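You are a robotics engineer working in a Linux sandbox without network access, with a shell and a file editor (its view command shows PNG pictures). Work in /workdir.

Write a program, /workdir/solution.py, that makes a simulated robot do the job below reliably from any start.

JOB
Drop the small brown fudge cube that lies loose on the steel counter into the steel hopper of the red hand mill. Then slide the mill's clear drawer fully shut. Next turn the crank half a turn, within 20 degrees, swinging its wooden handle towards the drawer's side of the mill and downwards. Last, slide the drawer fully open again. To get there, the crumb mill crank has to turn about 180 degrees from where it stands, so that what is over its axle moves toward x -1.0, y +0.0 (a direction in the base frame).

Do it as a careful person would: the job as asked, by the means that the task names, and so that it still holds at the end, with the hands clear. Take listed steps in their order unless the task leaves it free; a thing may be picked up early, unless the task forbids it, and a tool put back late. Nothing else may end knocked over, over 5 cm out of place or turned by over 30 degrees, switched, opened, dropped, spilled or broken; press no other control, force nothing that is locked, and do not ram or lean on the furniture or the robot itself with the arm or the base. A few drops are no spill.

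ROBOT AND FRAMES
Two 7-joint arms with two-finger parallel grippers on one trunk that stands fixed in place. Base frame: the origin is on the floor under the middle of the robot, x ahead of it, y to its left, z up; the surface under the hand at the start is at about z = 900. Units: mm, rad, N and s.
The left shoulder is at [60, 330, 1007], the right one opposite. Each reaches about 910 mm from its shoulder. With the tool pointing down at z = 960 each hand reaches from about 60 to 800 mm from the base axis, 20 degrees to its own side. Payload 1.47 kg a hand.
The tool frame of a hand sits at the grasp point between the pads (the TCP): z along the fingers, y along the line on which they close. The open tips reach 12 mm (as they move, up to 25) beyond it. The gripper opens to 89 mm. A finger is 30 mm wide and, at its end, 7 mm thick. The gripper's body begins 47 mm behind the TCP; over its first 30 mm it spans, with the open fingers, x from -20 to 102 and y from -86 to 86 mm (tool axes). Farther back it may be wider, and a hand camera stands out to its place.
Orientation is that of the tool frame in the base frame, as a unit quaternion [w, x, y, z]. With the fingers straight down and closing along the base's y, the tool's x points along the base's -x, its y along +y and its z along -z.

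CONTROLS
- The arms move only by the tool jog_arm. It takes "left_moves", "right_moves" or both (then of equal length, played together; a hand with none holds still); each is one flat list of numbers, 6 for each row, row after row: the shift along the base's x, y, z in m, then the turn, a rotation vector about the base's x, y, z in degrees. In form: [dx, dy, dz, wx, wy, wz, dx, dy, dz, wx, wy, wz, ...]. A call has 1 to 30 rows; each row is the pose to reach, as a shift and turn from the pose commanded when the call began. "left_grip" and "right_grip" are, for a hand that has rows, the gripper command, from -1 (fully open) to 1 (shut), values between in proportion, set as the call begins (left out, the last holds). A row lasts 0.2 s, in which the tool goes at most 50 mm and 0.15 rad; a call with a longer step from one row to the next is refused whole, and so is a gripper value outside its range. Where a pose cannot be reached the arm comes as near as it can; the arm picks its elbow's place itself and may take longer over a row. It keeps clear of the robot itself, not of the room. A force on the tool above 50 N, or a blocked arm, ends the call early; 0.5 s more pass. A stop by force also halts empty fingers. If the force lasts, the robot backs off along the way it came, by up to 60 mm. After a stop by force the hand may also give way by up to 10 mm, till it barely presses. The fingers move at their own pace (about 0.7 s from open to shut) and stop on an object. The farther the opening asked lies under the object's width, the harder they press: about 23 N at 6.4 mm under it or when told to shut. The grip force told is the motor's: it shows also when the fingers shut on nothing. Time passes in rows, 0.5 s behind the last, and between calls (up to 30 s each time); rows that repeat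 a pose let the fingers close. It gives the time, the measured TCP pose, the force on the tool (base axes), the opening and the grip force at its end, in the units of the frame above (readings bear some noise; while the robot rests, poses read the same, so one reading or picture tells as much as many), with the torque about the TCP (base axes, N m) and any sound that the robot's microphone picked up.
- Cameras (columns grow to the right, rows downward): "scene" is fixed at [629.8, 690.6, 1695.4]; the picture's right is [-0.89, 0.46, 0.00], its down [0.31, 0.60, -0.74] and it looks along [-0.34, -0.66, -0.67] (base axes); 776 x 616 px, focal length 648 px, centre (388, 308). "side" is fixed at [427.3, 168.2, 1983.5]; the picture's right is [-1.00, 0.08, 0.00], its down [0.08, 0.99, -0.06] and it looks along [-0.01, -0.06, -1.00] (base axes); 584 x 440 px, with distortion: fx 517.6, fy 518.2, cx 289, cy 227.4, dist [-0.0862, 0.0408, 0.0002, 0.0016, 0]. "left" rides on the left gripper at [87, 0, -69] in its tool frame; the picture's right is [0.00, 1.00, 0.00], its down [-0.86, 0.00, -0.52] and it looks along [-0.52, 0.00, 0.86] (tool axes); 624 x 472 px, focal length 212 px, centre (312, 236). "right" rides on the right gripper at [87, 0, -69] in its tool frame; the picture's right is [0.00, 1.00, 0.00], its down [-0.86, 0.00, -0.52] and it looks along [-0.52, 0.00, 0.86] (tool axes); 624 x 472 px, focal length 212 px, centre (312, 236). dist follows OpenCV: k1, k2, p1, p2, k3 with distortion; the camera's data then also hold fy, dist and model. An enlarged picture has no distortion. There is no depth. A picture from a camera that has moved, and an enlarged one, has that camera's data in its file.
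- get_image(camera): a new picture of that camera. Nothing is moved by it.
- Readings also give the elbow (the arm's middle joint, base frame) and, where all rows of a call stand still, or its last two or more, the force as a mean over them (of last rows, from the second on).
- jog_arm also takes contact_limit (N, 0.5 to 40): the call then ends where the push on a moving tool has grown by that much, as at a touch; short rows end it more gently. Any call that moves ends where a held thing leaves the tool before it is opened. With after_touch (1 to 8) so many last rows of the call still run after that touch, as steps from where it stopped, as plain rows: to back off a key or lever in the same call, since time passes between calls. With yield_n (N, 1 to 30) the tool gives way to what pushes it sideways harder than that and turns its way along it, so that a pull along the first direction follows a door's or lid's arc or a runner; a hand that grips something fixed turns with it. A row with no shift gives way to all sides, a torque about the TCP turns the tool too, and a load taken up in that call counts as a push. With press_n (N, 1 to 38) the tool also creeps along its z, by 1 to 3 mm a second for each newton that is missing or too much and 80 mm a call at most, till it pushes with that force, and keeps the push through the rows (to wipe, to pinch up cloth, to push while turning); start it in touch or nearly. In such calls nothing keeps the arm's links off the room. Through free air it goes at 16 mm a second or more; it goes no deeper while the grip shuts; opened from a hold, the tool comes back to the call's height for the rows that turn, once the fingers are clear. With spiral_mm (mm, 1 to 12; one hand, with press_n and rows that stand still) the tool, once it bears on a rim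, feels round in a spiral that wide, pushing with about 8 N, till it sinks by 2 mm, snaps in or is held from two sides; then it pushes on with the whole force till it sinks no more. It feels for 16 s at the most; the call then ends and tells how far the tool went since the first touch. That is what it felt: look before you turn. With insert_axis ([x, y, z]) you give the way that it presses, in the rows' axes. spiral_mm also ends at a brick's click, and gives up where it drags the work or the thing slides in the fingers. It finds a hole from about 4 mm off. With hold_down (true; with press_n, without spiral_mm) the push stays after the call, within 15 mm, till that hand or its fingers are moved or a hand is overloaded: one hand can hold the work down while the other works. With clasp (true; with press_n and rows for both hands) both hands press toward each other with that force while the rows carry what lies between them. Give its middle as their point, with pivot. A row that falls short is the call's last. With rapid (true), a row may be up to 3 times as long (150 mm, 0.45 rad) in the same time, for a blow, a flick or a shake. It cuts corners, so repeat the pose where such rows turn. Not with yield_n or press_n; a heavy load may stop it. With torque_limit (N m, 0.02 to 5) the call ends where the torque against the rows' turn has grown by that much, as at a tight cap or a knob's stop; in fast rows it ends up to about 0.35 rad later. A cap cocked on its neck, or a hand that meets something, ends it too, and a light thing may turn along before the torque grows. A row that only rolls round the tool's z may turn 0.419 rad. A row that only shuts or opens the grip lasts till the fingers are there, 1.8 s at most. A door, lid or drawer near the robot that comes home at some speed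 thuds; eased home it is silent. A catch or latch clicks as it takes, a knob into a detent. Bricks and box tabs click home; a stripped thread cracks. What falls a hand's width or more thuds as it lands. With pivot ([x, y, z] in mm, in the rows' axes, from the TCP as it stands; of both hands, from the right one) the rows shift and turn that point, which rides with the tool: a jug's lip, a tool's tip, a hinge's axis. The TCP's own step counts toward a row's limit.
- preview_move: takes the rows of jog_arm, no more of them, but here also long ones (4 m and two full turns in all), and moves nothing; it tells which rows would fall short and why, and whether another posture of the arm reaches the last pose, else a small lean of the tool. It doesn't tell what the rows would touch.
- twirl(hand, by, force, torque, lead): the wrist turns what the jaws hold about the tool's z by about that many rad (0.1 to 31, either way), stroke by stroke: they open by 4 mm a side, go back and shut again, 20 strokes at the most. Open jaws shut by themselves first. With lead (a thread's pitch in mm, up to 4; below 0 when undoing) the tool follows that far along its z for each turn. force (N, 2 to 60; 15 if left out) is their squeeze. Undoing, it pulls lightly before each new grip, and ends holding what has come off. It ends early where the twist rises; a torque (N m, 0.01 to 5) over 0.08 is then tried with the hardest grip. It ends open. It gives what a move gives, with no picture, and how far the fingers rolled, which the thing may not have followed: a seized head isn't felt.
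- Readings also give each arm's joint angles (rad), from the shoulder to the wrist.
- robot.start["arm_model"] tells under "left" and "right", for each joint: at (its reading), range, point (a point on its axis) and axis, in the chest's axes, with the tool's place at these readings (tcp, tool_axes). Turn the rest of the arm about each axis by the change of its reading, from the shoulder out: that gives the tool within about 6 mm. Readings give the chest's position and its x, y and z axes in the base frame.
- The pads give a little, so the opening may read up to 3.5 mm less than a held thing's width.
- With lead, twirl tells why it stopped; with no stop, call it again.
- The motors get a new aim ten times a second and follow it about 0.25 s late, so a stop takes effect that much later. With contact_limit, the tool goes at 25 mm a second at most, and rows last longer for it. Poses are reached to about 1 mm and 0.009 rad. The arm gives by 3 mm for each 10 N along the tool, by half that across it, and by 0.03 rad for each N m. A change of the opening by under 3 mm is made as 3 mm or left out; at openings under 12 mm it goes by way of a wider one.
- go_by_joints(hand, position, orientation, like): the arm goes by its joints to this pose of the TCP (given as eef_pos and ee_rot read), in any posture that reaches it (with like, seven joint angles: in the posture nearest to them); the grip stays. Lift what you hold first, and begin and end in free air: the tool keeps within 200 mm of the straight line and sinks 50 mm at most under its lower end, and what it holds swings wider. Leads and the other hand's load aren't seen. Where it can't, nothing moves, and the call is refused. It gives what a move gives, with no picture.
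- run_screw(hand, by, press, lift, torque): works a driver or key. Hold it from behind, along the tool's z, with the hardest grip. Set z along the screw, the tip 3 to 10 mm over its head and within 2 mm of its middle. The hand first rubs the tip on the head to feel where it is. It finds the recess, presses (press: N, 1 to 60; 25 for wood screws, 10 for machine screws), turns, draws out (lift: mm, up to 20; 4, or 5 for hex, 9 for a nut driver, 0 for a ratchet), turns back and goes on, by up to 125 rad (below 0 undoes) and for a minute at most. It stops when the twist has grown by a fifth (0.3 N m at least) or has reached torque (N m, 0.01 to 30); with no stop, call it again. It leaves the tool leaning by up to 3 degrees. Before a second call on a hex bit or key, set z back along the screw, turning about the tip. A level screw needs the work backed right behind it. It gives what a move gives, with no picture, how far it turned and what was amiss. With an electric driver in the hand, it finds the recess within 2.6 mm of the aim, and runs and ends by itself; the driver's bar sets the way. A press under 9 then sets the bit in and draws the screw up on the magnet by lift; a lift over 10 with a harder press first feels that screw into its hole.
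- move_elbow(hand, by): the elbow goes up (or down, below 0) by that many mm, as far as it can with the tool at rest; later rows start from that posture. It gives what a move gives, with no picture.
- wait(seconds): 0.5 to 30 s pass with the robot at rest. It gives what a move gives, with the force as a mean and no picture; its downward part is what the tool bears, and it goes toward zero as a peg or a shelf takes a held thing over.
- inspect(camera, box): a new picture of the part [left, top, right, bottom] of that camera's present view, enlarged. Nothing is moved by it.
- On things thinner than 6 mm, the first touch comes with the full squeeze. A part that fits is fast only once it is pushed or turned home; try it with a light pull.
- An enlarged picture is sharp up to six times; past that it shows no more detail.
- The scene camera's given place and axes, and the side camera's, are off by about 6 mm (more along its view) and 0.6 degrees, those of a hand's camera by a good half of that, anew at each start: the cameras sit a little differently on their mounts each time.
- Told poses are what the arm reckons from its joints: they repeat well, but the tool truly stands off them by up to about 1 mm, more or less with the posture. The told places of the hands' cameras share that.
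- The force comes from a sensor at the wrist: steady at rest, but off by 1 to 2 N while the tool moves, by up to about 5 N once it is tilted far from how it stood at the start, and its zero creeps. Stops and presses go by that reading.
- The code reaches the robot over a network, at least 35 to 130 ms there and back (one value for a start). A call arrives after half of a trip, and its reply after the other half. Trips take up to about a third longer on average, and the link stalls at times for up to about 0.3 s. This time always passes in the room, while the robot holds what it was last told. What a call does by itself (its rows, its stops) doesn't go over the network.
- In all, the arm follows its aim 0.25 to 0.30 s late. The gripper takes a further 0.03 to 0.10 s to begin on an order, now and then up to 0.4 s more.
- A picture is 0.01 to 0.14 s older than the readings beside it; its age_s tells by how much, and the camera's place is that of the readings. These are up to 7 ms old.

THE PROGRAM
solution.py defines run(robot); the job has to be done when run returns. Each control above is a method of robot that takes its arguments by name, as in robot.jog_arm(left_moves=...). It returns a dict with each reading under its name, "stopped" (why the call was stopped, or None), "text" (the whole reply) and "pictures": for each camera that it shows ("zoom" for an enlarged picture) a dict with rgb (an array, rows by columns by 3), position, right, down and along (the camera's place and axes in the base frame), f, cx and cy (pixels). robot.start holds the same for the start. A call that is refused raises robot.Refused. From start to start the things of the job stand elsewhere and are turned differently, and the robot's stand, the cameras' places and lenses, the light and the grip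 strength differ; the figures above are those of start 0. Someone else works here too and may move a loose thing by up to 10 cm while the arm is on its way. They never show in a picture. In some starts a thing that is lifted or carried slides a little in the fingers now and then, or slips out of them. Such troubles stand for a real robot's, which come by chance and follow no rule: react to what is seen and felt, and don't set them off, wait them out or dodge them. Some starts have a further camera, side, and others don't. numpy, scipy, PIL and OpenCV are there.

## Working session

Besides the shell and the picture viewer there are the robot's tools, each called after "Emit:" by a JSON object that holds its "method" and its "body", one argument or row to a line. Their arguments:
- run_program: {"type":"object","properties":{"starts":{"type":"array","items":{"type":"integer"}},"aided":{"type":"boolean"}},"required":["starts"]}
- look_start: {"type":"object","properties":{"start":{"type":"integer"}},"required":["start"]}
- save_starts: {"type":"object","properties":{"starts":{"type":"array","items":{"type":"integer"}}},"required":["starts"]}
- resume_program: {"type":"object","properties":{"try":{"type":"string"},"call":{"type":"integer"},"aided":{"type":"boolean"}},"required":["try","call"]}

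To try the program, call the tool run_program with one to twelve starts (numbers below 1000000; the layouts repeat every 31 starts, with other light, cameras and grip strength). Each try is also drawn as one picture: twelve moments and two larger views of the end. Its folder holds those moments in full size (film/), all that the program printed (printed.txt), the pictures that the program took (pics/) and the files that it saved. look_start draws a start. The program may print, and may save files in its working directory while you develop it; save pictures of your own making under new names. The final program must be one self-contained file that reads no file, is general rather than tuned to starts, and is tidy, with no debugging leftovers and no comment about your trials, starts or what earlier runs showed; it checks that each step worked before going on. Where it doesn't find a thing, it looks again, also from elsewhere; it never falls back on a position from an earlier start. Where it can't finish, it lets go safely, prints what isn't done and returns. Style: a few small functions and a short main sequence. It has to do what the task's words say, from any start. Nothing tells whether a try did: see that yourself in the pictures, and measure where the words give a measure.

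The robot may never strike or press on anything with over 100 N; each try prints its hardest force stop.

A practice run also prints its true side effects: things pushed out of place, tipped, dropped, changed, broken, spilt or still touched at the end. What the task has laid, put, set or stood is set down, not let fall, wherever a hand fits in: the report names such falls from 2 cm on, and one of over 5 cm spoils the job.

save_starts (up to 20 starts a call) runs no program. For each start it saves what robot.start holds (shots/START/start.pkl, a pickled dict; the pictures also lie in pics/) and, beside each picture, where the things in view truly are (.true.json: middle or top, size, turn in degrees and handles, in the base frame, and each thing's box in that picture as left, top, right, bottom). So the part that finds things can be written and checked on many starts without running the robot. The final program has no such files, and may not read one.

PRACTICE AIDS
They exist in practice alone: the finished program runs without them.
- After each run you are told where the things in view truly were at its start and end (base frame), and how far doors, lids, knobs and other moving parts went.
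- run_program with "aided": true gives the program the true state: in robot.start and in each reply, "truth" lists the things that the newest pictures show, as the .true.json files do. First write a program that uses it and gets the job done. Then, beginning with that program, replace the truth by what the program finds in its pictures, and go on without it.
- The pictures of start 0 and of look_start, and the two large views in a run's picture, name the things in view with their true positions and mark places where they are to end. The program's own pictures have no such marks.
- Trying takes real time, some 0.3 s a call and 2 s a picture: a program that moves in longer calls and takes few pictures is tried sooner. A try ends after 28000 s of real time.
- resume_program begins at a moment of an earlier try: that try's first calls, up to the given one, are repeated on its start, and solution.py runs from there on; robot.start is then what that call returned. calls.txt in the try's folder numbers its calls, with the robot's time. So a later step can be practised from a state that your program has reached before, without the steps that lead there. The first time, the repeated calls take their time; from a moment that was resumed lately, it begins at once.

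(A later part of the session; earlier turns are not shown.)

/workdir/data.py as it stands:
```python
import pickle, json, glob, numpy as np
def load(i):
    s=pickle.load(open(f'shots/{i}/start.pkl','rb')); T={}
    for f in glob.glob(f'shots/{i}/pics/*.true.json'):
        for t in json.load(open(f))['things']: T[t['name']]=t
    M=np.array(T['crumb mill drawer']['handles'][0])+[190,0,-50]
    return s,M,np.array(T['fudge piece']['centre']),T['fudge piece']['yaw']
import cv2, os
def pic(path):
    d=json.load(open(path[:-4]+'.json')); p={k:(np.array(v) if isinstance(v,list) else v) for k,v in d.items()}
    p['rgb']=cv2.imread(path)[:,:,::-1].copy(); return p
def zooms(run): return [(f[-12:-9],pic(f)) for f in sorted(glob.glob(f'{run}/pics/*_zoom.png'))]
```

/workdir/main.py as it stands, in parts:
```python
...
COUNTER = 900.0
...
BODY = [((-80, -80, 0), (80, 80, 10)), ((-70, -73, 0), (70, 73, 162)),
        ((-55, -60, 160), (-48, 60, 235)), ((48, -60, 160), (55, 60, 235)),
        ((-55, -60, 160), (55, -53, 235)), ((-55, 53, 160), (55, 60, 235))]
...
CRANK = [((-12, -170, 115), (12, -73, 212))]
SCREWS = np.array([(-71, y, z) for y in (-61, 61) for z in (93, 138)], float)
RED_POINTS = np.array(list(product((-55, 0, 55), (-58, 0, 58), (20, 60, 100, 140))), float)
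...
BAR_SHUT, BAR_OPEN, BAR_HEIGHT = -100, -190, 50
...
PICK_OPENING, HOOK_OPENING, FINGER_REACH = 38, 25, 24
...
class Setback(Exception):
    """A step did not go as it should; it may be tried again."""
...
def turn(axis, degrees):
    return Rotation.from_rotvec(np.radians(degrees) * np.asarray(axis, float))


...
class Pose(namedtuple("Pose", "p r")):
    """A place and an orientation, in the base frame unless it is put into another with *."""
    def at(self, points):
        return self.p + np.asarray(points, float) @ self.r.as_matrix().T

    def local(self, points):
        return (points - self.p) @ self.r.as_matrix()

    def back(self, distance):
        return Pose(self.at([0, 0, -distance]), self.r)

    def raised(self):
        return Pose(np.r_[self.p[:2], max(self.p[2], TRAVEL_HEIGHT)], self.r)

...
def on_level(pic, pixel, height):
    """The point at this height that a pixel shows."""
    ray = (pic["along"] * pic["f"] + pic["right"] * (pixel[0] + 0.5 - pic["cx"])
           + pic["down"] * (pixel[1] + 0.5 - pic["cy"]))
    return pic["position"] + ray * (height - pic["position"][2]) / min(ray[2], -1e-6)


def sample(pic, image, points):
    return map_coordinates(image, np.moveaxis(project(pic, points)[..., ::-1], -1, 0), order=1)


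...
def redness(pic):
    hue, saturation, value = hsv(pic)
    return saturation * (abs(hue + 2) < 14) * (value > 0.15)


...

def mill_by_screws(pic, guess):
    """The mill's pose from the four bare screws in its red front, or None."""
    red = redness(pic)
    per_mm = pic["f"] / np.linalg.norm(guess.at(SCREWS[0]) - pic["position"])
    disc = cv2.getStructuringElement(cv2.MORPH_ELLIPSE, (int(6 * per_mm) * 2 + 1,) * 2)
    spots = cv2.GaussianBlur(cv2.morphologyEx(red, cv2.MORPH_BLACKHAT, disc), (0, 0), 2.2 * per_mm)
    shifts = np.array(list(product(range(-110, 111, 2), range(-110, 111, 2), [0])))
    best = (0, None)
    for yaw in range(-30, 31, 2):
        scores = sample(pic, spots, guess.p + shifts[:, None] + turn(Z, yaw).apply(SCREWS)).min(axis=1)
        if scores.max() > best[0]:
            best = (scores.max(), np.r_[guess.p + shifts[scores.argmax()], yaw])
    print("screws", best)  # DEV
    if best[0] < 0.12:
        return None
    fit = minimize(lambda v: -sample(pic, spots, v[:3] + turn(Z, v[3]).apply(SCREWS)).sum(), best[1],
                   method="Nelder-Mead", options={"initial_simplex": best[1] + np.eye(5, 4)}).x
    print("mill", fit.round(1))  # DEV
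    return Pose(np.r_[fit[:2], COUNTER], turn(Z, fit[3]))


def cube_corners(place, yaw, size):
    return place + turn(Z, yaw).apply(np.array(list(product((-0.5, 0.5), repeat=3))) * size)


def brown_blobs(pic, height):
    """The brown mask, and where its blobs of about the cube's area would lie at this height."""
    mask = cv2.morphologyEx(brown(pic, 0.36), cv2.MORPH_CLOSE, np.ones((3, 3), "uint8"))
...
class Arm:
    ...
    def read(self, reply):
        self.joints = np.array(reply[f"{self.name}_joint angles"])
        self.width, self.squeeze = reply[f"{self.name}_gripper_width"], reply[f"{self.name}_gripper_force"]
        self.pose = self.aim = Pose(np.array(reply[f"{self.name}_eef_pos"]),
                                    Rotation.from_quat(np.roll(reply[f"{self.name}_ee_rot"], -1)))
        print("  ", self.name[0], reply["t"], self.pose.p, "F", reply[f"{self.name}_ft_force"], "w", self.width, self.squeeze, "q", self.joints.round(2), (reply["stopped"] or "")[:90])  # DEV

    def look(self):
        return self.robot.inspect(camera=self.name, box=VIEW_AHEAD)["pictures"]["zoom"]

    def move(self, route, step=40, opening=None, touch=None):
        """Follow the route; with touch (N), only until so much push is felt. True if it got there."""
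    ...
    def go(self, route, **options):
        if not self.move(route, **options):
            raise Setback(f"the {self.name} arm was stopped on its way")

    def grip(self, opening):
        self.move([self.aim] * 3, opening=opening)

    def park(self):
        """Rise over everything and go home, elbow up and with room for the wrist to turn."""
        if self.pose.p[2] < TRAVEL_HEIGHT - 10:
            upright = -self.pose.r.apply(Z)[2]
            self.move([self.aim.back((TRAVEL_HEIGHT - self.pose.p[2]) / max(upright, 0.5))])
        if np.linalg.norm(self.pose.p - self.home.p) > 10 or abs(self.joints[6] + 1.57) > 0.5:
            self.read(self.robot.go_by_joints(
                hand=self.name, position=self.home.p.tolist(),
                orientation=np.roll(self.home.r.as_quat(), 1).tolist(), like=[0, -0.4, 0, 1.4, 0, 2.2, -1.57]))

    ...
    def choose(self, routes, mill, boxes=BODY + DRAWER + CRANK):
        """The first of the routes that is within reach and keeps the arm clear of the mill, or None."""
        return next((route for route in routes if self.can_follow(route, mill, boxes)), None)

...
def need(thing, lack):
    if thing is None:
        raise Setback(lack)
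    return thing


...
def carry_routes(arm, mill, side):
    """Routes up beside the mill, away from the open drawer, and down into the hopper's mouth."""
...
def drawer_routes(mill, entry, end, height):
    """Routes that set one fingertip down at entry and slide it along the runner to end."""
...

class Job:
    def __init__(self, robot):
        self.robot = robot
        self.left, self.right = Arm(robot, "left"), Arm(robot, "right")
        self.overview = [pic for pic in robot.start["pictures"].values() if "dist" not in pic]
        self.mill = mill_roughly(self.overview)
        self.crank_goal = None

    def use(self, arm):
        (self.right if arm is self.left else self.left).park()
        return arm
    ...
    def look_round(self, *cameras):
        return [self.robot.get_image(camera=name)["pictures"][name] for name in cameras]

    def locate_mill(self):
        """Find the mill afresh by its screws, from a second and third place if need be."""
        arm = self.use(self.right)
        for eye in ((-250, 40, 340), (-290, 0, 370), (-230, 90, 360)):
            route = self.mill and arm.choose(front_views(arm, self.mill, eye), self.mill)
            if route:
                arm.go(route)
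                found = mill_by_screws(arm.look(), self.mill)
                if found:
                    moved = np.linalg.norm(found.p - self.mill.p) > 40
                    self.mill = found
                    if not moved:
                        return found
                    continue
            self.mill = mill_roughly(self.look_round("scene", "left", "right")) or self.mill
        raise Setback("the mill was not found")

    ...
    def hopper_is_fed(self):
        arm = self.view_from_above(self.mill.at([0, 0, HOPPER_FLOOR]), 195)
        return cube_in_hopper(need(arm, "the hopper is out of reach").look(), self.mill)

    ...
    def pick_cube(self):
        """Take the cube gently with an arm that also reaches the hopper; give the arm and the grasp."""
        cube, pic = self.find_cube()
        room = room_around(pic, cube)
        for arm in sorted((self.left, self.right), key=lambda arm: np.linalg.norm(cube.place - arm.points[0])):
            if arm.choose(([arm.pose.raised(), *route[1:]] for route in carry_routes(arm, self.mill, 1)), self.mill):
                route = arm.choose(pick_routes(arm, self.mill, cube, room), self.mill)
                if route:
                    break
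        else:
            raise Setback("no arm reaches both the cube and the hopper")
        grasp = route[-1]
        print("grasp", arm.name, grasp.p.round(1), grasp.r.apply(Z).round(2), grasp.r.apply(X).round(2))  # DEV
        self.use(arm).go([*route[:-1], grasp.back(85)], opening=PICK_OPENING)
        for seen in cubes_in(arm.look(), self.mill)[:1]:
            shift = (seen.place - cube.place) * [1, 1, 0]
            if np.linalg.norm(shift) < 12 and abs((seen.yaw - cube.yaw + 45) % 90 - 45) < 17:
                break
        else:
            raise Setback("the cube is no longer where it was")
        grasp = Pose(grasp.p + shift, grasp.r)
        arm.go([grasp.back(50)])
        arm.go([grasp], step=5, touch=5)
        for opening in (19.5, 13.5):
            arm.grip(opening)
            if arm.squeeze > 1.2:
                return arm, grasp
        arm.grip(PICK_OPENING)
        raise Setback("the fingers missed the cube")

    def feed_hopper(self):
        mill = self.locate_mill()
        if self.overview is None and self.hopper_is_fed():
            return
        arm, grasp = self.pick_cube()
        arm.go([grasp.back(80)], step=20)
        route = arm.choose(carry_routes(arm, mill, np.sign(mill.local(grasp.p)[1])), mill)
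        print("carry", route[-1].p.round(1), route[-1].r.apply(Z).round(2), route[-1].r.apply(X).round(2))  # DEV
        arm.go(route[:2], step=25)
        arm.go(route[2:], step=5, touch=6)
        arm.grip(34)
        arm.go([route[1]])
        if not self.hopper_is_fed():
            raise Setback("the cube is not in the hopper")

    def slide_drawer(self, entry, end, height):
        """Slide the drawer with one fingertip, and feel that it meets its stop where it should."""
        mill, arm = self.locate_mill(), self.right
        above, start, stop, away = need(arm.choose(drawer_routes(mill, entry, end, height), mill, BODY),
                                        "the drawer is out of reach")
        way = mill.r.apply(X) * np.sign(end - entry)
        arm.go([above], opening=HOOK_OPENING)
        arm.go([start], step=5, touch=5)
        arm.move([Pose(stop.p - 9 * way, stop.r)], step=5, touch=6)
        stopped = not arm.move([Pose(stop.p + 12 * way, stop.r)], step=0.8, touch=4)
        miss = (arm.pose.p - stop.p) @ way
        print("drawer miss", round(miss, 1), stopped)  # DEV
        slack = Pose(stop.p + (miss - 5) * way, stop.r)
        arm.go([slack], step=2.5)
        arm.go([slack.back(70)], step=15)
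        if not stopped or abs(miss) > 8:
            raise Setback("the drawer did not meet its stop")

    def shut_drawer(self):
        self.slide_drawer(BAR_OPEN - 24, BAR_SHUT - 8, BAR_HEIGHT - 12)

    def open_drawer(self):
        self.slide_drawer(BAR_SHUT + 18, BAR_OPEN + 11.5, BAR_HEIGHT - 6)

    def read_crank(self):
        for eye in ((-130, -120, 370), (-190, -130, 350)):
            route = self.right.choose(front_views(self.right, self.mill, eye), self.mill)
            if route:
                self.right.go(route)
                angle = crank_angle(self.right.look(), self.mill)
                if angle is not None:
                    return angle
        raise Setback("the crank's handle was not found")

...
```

View /workdir/v/a.png

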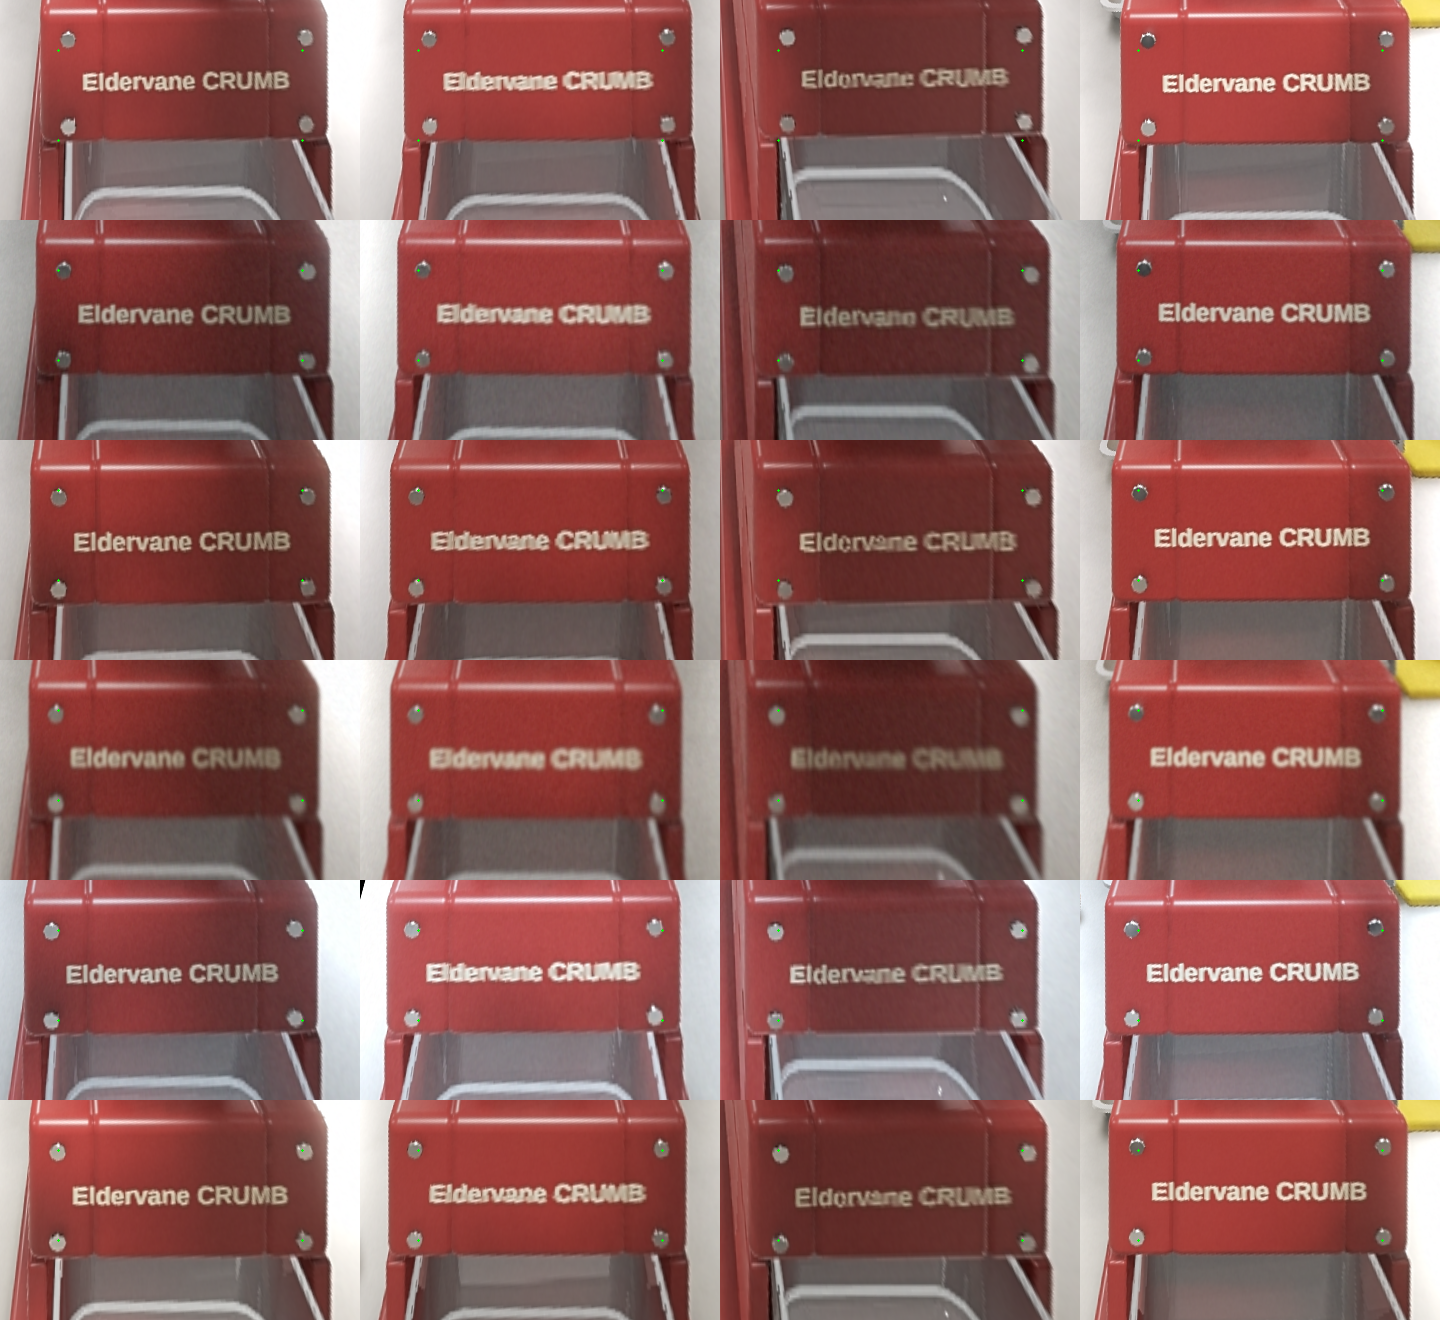

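```bash
cd /workdir && python - <<'E'
import re
s=open('main.py').read()
a=s.index('def mill_by_screws'); b=s.index('def cube_corners')
s=s[:a]+'''def mill_by_screws(pic, guess):
    """The mill's pose from the four bare screws in its red front, or None."""
    per_mm = pic["f"] / np.linalg.norm(guess.at(SCREWS[0]) - pic["position"])
    red = cv2.GaussianBlur(np.minimum(redness(pic), 0.5), (0, 0), 1.2 * per_mm)
    rings = np.array([turn(X, angle).apply([0, 0, radius]) for radius in (2, 6) for angle in range(0, 360, 45)])

    def contrast(origins, yaw):
        """How much redder than each screw's head the paint is on each side of it."""
        points = origins[..., None, None, :] + (SCREWS[:, None] + rings) @ turn(Z, yaw).as_matrix().T
        heads, paint = np.split(sample(pic, red, points), 2, axis=-1)
        return paint - heads.mean(axis=-1, keepdims=True)

    origins = guess.p + np.array(list(product(range(-110, 111, 3), range(-110, 111, 3), [0])))
    best = (0.1, None)
    for yaw in range(-30, 31, 3):
        scores = np.sort(contrast(origins, yaw))[..., :5].mean(axis=2).min(axis=1)
        if scores.max() > best[0]:
            best = (scores.max(), np.r_[origins[scores.argmax()], yaw])
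    if best[1] is None:
        return None
    fit = minimize(lambda v: -contrast(v[:3], v[3]).mean(), best[1],
                   method="Nelder-Mead", options={"initial_simplex": best[1] + np.eye(5, 4)})
    print("mill", round(best[0], 2), round(fit.fun, 2), (fit.x - [*guess.p, 0]).round(1).tolist(), fit.x.round(1).tolist())  # DEV
    return Pose(np.r_[fit.x[:2], COUNTER], turn(Z, fit.x[3]))


'''+s[b:]
s=s.replace("[(-71, y, z) for y in (-61, 61) for z in (93, 138)]","[(-66, y, z) for y in (-61, 61) for z in (100, 145)]")
open('main.py','w').write(s)
E
cat > t7.py <<'E'
from data import *; import main as m; import time
S=[1,2,3,4,5,7,8,9,10,12,14,16]
E=[]
for s in S:
    M=load(s)[1]; V=zooms(f'runs/011_start{s}')
    print(s); t=time.time()
    r=[m.mill_by_screws(V[k][1],m.Pose(M,m.turn(m.Z,0))) for k in range(4)]
    E.append([np.r_[(q.p-M)[:2],q.r.as_rotvec(degrees=True)[2]] if q else [np.nan]*3 for q in r])
E=np.array(E); print(np.nanmean(E,0).round(1),np.nanstd(E,0).round(1),time.time()-t)
E
python t7.py
```

```text
1
mill 0.21 -0.35 [4.9, -4.5, 1.7, 0.5] [584.9, 15.5, 901.7, 0.5]
mill 0.31 -0.4 [5.9, -4.2, 1.3, 0.5] [585.9, 15.8, 901.3, 0.5]
mill 0.17 -0.31 [5.1, -5.7, 1.5, 0.3] [585.1, 14.3, 901.5, 0.3]
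mill 0.24 -0.42 [5.4, -4.2, 2.4, 0.6] [585.4, 15.8, 902.4, 0.6]
2
mill 0.2 -0.35 [1.0, -3.1, -0.5, -0.3] [481.0, -83.1, 899.5, -0.3]
mill 0.3 -0.39 [1.8, -2.3, -0.8, -0.1] [481.8, -82.3, 899.2, -0.1]
mill 0.12 -0.31 [0.4, -4.5, -1.1, -0.3] [480.4, -84.5, 898.9, -0.3]
mill 0.24 -0.42 [1.3, -3.2, 0.9, -0.3] [481.3, -83.2, 900.9, -0.3]
3
mill 0.26 -0.38 [-3.7, -0.3, 1.4, 0.4] [526.3, 69.7, 901.4, 0.4]
mill 0.22 -0.38 [-3.2, 0.2, 1.4, 0.5] [526.8, 70.2, 901.4, 0.5]
mill 0.19 -0.33 [-2.5, -2.7, 0.6, 0.2] [527.5, 67.3, 900.6, 0.2]
mill 0.31 -0.43 [-2.8, -0.8, 1.8, 0.3] [527.2, 69.2, 901.8, 0.3]
4
mill 0.15 -0.36 [2.1, 1.3, -3.4, -0.0] [582.1, 121.3, 896.6, -0.0]
mill 0.19 -0.38 [2.5, 1.7, -3.7, 0.0] [582.5, 121.7, 896.3, 0.0]
mill 0.1 -0.31 [1.6, 0.0, -4.0, -0.2] [581.6, 120.0, 896.0, -0.2]
mill 0.28 -0.43 [2.6, 1.3, -2.3, 0.0] [582.6, 121.3, 897.7, 0.0]
5
mill 0.2 -0.35 [0.4, 3.8, 0.6, 0.5] [580.4, 123.8, 900.6, 0.5]
mill 0.2 -0.4 [1.5, 3.7, 0.3, 0.6] [581.5, 123.7, 900.3, 0.6]
mill 0.18 -0.3 [0.7, 1.5, -0.1, 0.4] [580.7, 121.5, 899.9, 0.4]
mill 0.19 -0.43 [0.4, 3.6, 1.6, 0.6] [580.4, 123.6, 901.6, 0.6]
7
mill 0.14 -0.36 [-2.0, 0.2, 2.4, 0.2] [728.0, -229.8, 902.4, 0.2]
mill 0.28 -0.39 [-1.9, 1.3, 3.5, 0.2] [728.1, -228.7, 903.5, 0.2]
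mill 0.16 -0.33 [-1.6, -0.9, 1.5, 0.0] [728.4, -230.9, 901.5, 0.0]
mill 0.12 -0.43 [-2.1, 0.5, 4.2, 0.1] [727.9, -229.5, 904.2, 0.1]
8
mill 0.16 -0.36 [-2.3, -3.0, 1.6, -0.0] [577.7, 117.0, 901.6, -0.0]
mill 0.22 -0.4 [-0.8, -2.9, 0.7, 0.1] [579.2, 117.1, 900.7, 0.1]
mill 0.17 -0.3 [-2.6, -4.4, 0.8, -0.1] [577.4, 115.6, 900.8, -0.1]
mill 0.21 -0.44 [-2.3, -2.9, 2.3, 0.1] [577.7, 117.1, 902.3, 0.1]
9
mill 0.23 -0.35 [0.8, -2.1, 1.2, 0.0] [530.8, 67.9, 901.2, 0.0]
mill 0.19 -0.39 [1.1, -2.4, 1.6, 0.2] [531.1, 67.6, 901.6, 0.2]
mill 0.14 -0.32 [1.3, -3.3, 0.7, -0.0] [531.3, 66.7, 900.7, -0.0]
mill 0.28 -0.41 [1.4, -1.6, 1.9, 0.2] [531.4, 68.4, 901.9, 0.2]
10
mill 0.25 -0.39 [-1.3, -0.5, -0.1, -0.2] [578.7, 119.5, 899.9, -0.2]
mill 0.21 -0.4 [0.0, -0.7, -1.0, -0.0] [580.0, 119.3, 899.0, -0.0]
mill 0.22 -0.33 [-1.0, -2.5, -0.9, -0.3] [579.0, 117.5, 899.1, -0.3]
mill 0.35 -0.44 [-0.3, -0.8, 0.4, 0.1] [579.7, 119.2, 900.4, 0.1]
12
mill 0.23 -0.39 [-0.8, 3.8, -0.2, 0.2] [579.2, 23.8, 899.8, 0.2]
mill 0.27 -0.41 [0.1, 4.4, -1.2, 0.3] [580.1, 24.4, 898.8, 0.3]
mill 0.17 -0.32 [-0.6, 2.5, -1.0, 0.1] [579.4, 22.5, 899.0, 0.1]
mill 0.31 -0.44 [0.3, 3.4, -0.0, 0.2] [580.3, 23.4, 900.0, 0.2]
14
mill 0.2 -0.38 [-4.3, 0.7, 1.1, 0.0] [525.7, 20.7, 901.1, 0.0]
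mill 0.29 -0.4 [-3.7, 1.1, 1.1, 0.1] [526.3, 21.1, 901.1, 0.1]
mill 0.22 -0.35 [-4.7, 0.3, 0.4, 0.0] [525.3, 20.3, 900.4, 0.0]
mill 0.32 -0.44 [-4.7, 1.1, 2.6, 0.0] [525.3, 21.1, 902.6, 0.0]
16
mill 0.25 -0.35 [-3.0, -2.8, -2.9, 0.2] [577.0, 17.2, 897.1, 0.2]
mill 0.17 -0.39 [-3.3, -3.3, -3.3, 0.3] [576.7, 16.7, 896.7, 0.3]
mill 0.16 -0.3 [-3.9, -1.9, -2.2, 0.2] [576.1, 18.1, 897.8, 0.2]
mill 0.33 -0.43 [-3.7, -2.6, -1.7, 0.4] [576.3, 17.4, 898.3, 0.4]
[[-0.7 -0.6  0.1]
 [ 0.  -0.3  0.2]
 [-0.6 -1.8  0. ]
 [-0.4 -0.5  0.2]] [[2.5 2.6 0.2]
 [2.7 2.7 0.2]
 [2.6 2.4 0.2]
 [2.8 2.4 0.2]] 2.473126173019409
```

```bash
cd /workdir && python - <<'E'
s=open('main.py').read()
a=s.index('def mill_by_screws'); b=s.index('def cube_corners')
s=s[:a]+'''def mill_by_screws(pic):
    """The mill's pose from the four bare screws in its red front, or None."""
    red = cv2.GaussianBlur(np.minimum(redness(pic), 0.5), (0, 0), 1.5)
    rings = np.array([turn(X, angle).apply(radius * Z) for radius in (2, 6) for angle in range(0, 360, 45)])

    def contrast(x_y_z_yaw):
        """How much redder than each screw's head the paint is on each side of it."""
        points = Pose(x_y_z_yaw[:3], turn(Z, x_y_z_yaw[3])).at(SCREWS[:, None] + rings)
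        heads, paint = np.split(sample(pic, red, points), 2, axis=1)
        return paint - heads.mean(axis=1, keepdims=True)

    _, _, stats, centres = cv2.connectedComponentsWithStats(np.uint8(red < 0.25), connectivity=4)
    holes = [on_level(pic, centre, COUNTER + SCREWS[0, 2]) for centre in centres[stats[:, cv2.CC_STAT_AREA] < 400]]
    fits = []
    for a, b in product(holes, repeat=2):
        yaw = np.degrees(np.arctan2(a[0] - b[0], b[1] - a[1]))
        if abs(yaw) < 45 and abs(np.linalg.norm(b - a) - 2 * SCREWS[1, 1]) < 8:
            first = np.r_[a - turn(Z, yaw).apply(SCREWS[0]), yaw]
            fit = minimize(lambda v: -contrast(v).mean(), first, method="Nelder-Mead",
                           options={"initial_simplex": first + np.eye(5, 4), "xatol": 0.05}).x
            fits.append((np.sort(contrast(fit))[:, :5].mean(axis=1).min(), *fit))
    print("mill", np.round(sorted(fits)[::-1][:3], 2).tolist())  # DEV
    match, x, y, z, yaw = max(fits, default=np.zeros(5))
    return Pose(np.array([x, y, COUNTER]), turn(Z, yaw)) if match > 0.15 and abs(z - COUNTER) < 12 else None


'''+s[b:]
s=s.replace("[(-66, y, z) for y in (-61, 61) for z in (100, 145)]","[(-66.3, y, z) for z in (145, 100) for y in (-61, 61)]")
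s=s.replace("mill_by_screws(arm.look(), self.mill)","mill_by_screws(arm.look())")
open('main.py','w').write(s)
E
sed -i 's/,m.Pose(M,m.turn(m.Z,0)))/)/' t7.py; python t7.py
```

```text
1
mill [[0.23, 585.24, 15.48, 901.67, 0.47], [-0.0, 618.25, 38.9, 895.34, 13.46], [-0.0, 591.88, 7.4, 901.95, -6.25]]
mill [[0.28, 586.1, 15.8, 901.4, 0.5], [0.0, 588.49, 6.18, 901.72, -43.38], [-0.0, 579.74, 5.49, 894.53, -10.56]]
mill [[0.17, 585.34, 14.34, 901.5, 0.29], [-0.0, 608.59, 46.39, 895.8, 24.75]]
mill [[0.31, 585.63, 15.81, 902.41, 0.58], [-0.0, 594.02, 5.6, 902.3, -7.74], [-0.04, 566.12, -12.98, 896.49, -34.92]]
2
mill [[0.23, 481.29, -83.11, 899.55, -0.29], [-0.0, 487.45, -90.92, 900.06, -6.82]]
mill [[0.26, 481.94, -82.33, 899.42, -0.14], [-0.0, 475.61, -91.9, 892.97, -10.6], [-0.04, 462.02, -65.39, 897.48, 17.62]]
mill [[0.16, 480.71, -84.5, 898.88, -0.33]]
mill [[0.3, 481.6, -83.26, 900.82, -0.36], [-0.01, 489.6, -93.15, 900.56, -8.13], [-0.04, 460.94, -110.77, 896.48, -34.28]]
3
mill [[0.27, 526.63, 69.67, 901.44, 0.37], [-0.0, 503.98, 87.3, 904.94, 16.42], [-0.0, 551.82, 105.48, 895.05, 26.3]]
mill [[0.26, 527.03, 70.21, 901.48, 0.46], [-0.0, 517.72, 58.88, 896.27, -11.54], [-0.03, 593.54, 68.78, 903.83, -23.72]]
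mill [[0.2, 527.97, 67.26, 900.39, 0.15], [-0.0, 552.92, 104.06, 894.95, 21.78], [-0.05, 514.91, 109.58, 908.44, 26.07]]
mill [[0.35, 527.46, 69.17, 901.76, 0.29], [-0.0, 534.3, 60.01, 902.58, -7.62], [-0.0, 534.28, 59.99, 902.62, -7.62]]
4
mill [[0.24, 582.34, 121.26, 896.59, -0.07], [-0.0, 607.17, 156.97, 891.21, 26.03], [-0.03, 607.35, 154.29, 907.25, 11.61]]
mill [[0.24, 582.77, 121.73, 896.28, 0.03], [-0.0, 636.98, 136.55, 897.81, -5.52], [-0.09, 563.9, 138.46, 892.79, 18.15]]
mill [[0.17, 581.93, 120.08, 896.05, -0.11]]
mill [[0.34, 583.07, 121.3, 897.62, -0.01], [-0.0, 588.35, 112.47, 899.8, -8.22], [-0.0, 589.08, 111.93, 899.32, -8.43]]
5
mill [[0.23, 580.88, 123.75, 900.35, 0.46], [-0.0, 613.23, 147.76, 893.78, 13.03], [-0.0, 585.72, 116.74, 902.44, -6.06]]
mill [[0.27, 581.75, 123.72, 900.35, 0.59], [-0.17, 568.08, 138.49, 891.51, 18.14]]
mill [[0.16, 580.98, 121.55, 899.91, 0.39], [-0.0, 603.92, 153.63, 894.21, 24.53]]
mill [[0.31, 580.6, 123.62, 901.61, 0.59], [-0.0, 586.78, 114.71, 903.09, -7.33], [-0.04, 558.13, 75.8, 901.7, -46.44]]
7
mill [[0.26, 728.3, -229.72, 902.42, 0.24], [0.0, 779.96, -228.33, 900.01, -8.64], [0.0, 752.1, -201.16, 894.81, 21.36]]
mill [[0.26, 728.36, -228.69, 903.53, 0.26], [-0.0, 720.44, -239.6, 897.19, -11.41], [-0.01, 707.16, -211.63, 902.98, 17.83]]
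mill [[0.18, 728.71, -230.88, 901.51, 0.05], [-0.0, 751.3, -198.9, 896.73, 24.31], [-0.02, 782.64, -219.72, 893.62, 2.81]]
mill [[0.32, 728.21, -229.52, 904.19, 0.15], [0.07, 750.75, -249.72, 894.65, -11.5], [-0.02, 728.64, -224.12, 891.8, 12.68]]
8
mill [[0.24, 578.05, 117.04, 901.65, 0.08], [-0.0, 627.88, 117.22, 899.61, -10.13], [-0.01, 610.98, 131.96, 895.85, 3.25]]
mill [[0.28, 579.46, 117.11, 900.77, 0.12], [-0.0, 573.12, 108.09, 895.44, -9.58], [-0.12, 569.7, 71.82, 896.9, -38.96]]
mill [[0.16, 577.53, 115.82, 900.92, -0.05]]
mill [[0.35, 578.12, 117.06, 902.2, 0.11], [-0.05, 556.23, 89.76, 899.23, -33.33], [-0.05, 555.82, 90.02, 899.59, -33.27]]
9
mill [[0.24, 531.13, 67.87, 901.19, 0.04], [-0.0, 565.69, 89.67, 893.29, 12.46], [-0.0, 567.39, 97.83, 895.49, 18.22]]
mill [[0.26, 531.45, 67.61, 901.6, 0.18], [-0.01, 526.52, 57.64, 893.25, -10.72], [-0.02, 507.69, 85.76, 903.33, 18.18]]
mill [[0.17, 531.76, 66.61, 900.52, -0.05]]
mill [[0.31, 531.68, 68.45, 901.87, 0.17], [-0.0, 539.28, 58.07, 902.73, -8.76], [-0.02, 515.07, 39.19, 893.41, -35.4]]
10
mill [[0.28, 578.95, 119.52, 899.99, -0.16], [-0.09, 556.29, 137.4, 901.93, 17.05]]
mill [[0.27, 580.34, 119.25, 898.98, -0.04], [-0.0, 574.13, 129.3, 892.13, 11.01], [-0.05, 558.41, 101.54, 898.4, -18.39]]
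mill [[0.2, 579.29, 117.55, 899.19, -0.32], [-0.0, 603.05, 150.82, 893.71, 24.6]]
mill [[0.37, 579.94, 119.15, 900.39, 0.12], [-0.01, 587.0, 109.67, 900.88, -7.78], [-0.03, 560.0, 99.16, 890.62, -25.14]]
12
mill [[0.27, 579.51, 23.83, 899.81, 0.21], [-0.0, 641.69, 6.52, 887.54, -20.31], [-0.03, 631.07, 26.39, 886.09, -5.04]]
mill [[0.28, 580.41, 24.35, 898.84, 0.34], [-0.07, 560.72, 7.15, 895.6, -18.12], [-0.12, 565.83, -21.2, 898.93, -38.04]]
mill [[0.18, 579.66, 22.55, 898.95, 0.15]]
mill [[0.37, 580.62, 23.42, 899.99, 0.25], [-0.01, 586.55, 14.53, 901.44, -7.6], [-0.04, 562.22, 3.39, 889.25, -24.78]]
14
mill [[0.27, 525.94, 20.75, 901.1, 0.05], [-0.0, 532.07, 12.93, 901.7, -6.63], [-0.02, 573.01, 18.37, 900.78, -12.81]]
mill [[0.27, 526.72, 21.07, 901.01, 0.11], [-0.08, 507.9, 4.24, 896.94, -18.3], [-0.11, 513.87, -24.48, 899.17, -38.78]]
mill [[0.22, 525.51, 20.34, 900.52, 0.03], [-0.0, 549.13, 52.93, 894.87, 24.66]]
mill [[0.36, 525.59, 21.08, 902.59, -0.0], [-0.0, 509.77, 34.85, 902.33, 13.61], [-0.01, 532.54, 11.86, 903.28, -7.8]]
16
mill [[0.24, 577.27, 17.16, 897.13, 0.18], [-0.0, 628.23, 18.32, 894.47, -9.14], [-0.0, 582.51, 9.92, 898.7, -6.4]]
mill [[0.26, 576.98, 16.75, 896.66, 0.31], [-0.15, 560.68, 32.31, 890.61, 18.02]]
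mill [[0.15, 576.43, 18.16, 897.82, 0.22], [-0.0, 599.38, 50.32, 892.04, 24.51]]
mill [[0.33, 576.65, 17.37, 898.32, 0.4], [-0.01, 583.08, 8.15, 899.61, -7.7], [-0.05, 555.62, -9.39, 895.16, -32.69]]
[[-0.4 -0.5  0.1]
 [ 0.3 -0.3  0.2]
 [-0.3 -1.8  0. ]
 [-0.1 -0.5  0.2]] [[2.6 2.6 0.2]
 [2.7 2.7 0.2]
 [2.6 2.4 0.2]
 [2.8 2.5 0.3]] 0.3358118534088135
```

```bash
cd /workdir && python - <<'E'
s=open('main.py').read()
s=s.replace("for eye in ((-250, 40, 340), (-290, 0, 370), (-230, 90, 360)):","for eye in ((-280, 30, 300), (-290, 0, 370), (-250, 40, 340)):")
a=s.index('    def feed_hopper'); b=s.index('    def read_crank')
s=s[:a]+'''    def feed_hopper(self):
        mill = self.locate_mill()
        if self.overview is None and self.hopper_is_fed():
            return
        arm, grasp = self.pick_cube()
        try:
            arm.go([grasp.back(80)], step=20)
            beside, above, inside = need(arm.choose(carry_routes(arm, mill, np.sign(mill.local(grasp.p)[1])), mill),
                                         "there is no way into the hopper")
            print("carry", inside.p.round(1), inside.r.apply(Z).round(2), inside.r.apply(X).round(2))  # DEV
            arm.go([beside, above], step=25)
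            self.look_round(arm.name)  # DEV
            arm.go([inside], step=5, touch=6)
        except Setback:
            if arm.holds():
                put_back(arm, grasp)
            raise
        arm.grip(34)
        arm.go([above])
        if not self.hopper_is_fed():
            raise Setback("the cube is not in the hopper")

    def slide_drawer(self, entry, end, height):
        """Slide the drawer to its stop with one fingertip; give how far beyond end the stop was felt."""
        mill, arm = self.locate_mill(), self.right
        above, start, stop, away = need(
            arm.choose(drawer_routes(mill, entry + self.felt_offset, end + self.felt_offset, height), mill, BODY),
            "the drawer is out of reach")
        way = mill.r.apply(X) * np.sign(end - entry)
        arm.go([above], opening=HOOK_OPENING)
        arm.go([start], step=5, touch=5)
        arm.move([Pose(stop.p - 12 * way, stop.r)], step=5, touch=6)
        stopped = not arm.move([Pose(stop.p + 12 * way, stop.r)], step=0.8, touch=4)
        miss = (arm.pose.p - stop.p) @ way
        print("drawer miss", round(miss, 1), stopped)  # DEV
        slack = Pose(stop.p + (miss - 5) * way, stop.r)
        arm.go([slack], step=2.5)
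        arm.go([slack.back(70)], step=15)
        if not stopped or abs(miss) > 10:
            raise Setback("the drawer did not meet its stop")
        return miss

    def shut_drawer(self):
        self.felt_offset += self.slide_drawer(BAR_OPEN - 24, BAR_SHUT - 9, BAR_HEIGHT - 12)
        self.drawer_is_shut = True

    def open_drawer(self):
        if not self.drawer_is_shut:
            self.shut_drawer()
        self.drawer_is_shut = False
        self.slide_drawer(BAR_SHUT + 18, BAR_OPEN + 12.5, BAR_HEIGHT - 6)

'''+s[b:]
s=s.replace('''        self.crank_goal = None
''','''        self.crank_goal = None
        self.drawer_is_shut = False
        self.felt_offset = 0.0
''')
s=s.replace('''    def park(self):
        """Rise over''','''    def holds(self):
        return self.squeeze > 1.2 and self.width > 10

    def park(self):
        """Rise over''')
s=s.replace('''            if arm.squeeze > 1.2:
                return arm, grasp''','''            if arm.holds():
                return arm, grasp''')
s=s.replace('''class Job:
''','''def put_back(arm, grasp):
    """Set the held cube down where it was taken from."""
    hover = grasp.back(80)
    if arm.pose.p[2] > hover.p[2] + 20:
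        arm.move([arm.pose.raised(), hover.raised(), hover], step=25)
    arm.move([grasp], step=5, touch=4)
    arm.grip(PICK_OPENING)


class Job:
''')
open('main.py','w').write(s)
E
cp main.py solution.py
cat > rep.py <<'E'
import sys,glob,re
for d in sorted(glob.glob(f'runs/{sys.argv[1]}_*'),key=lambda d:int(d.split('start')[1])):
    print('==',d)
    for l in open(d+'/printed.txt'):
        l=l.rstrip()
        if l.startswith('  '):
            if 'stopped' in l and len(sys.argv)>2: print(l[:220])
        else: print(re.sub(r'np\.float\d+','',l)[:130])
E
```

```text
(no output)
```

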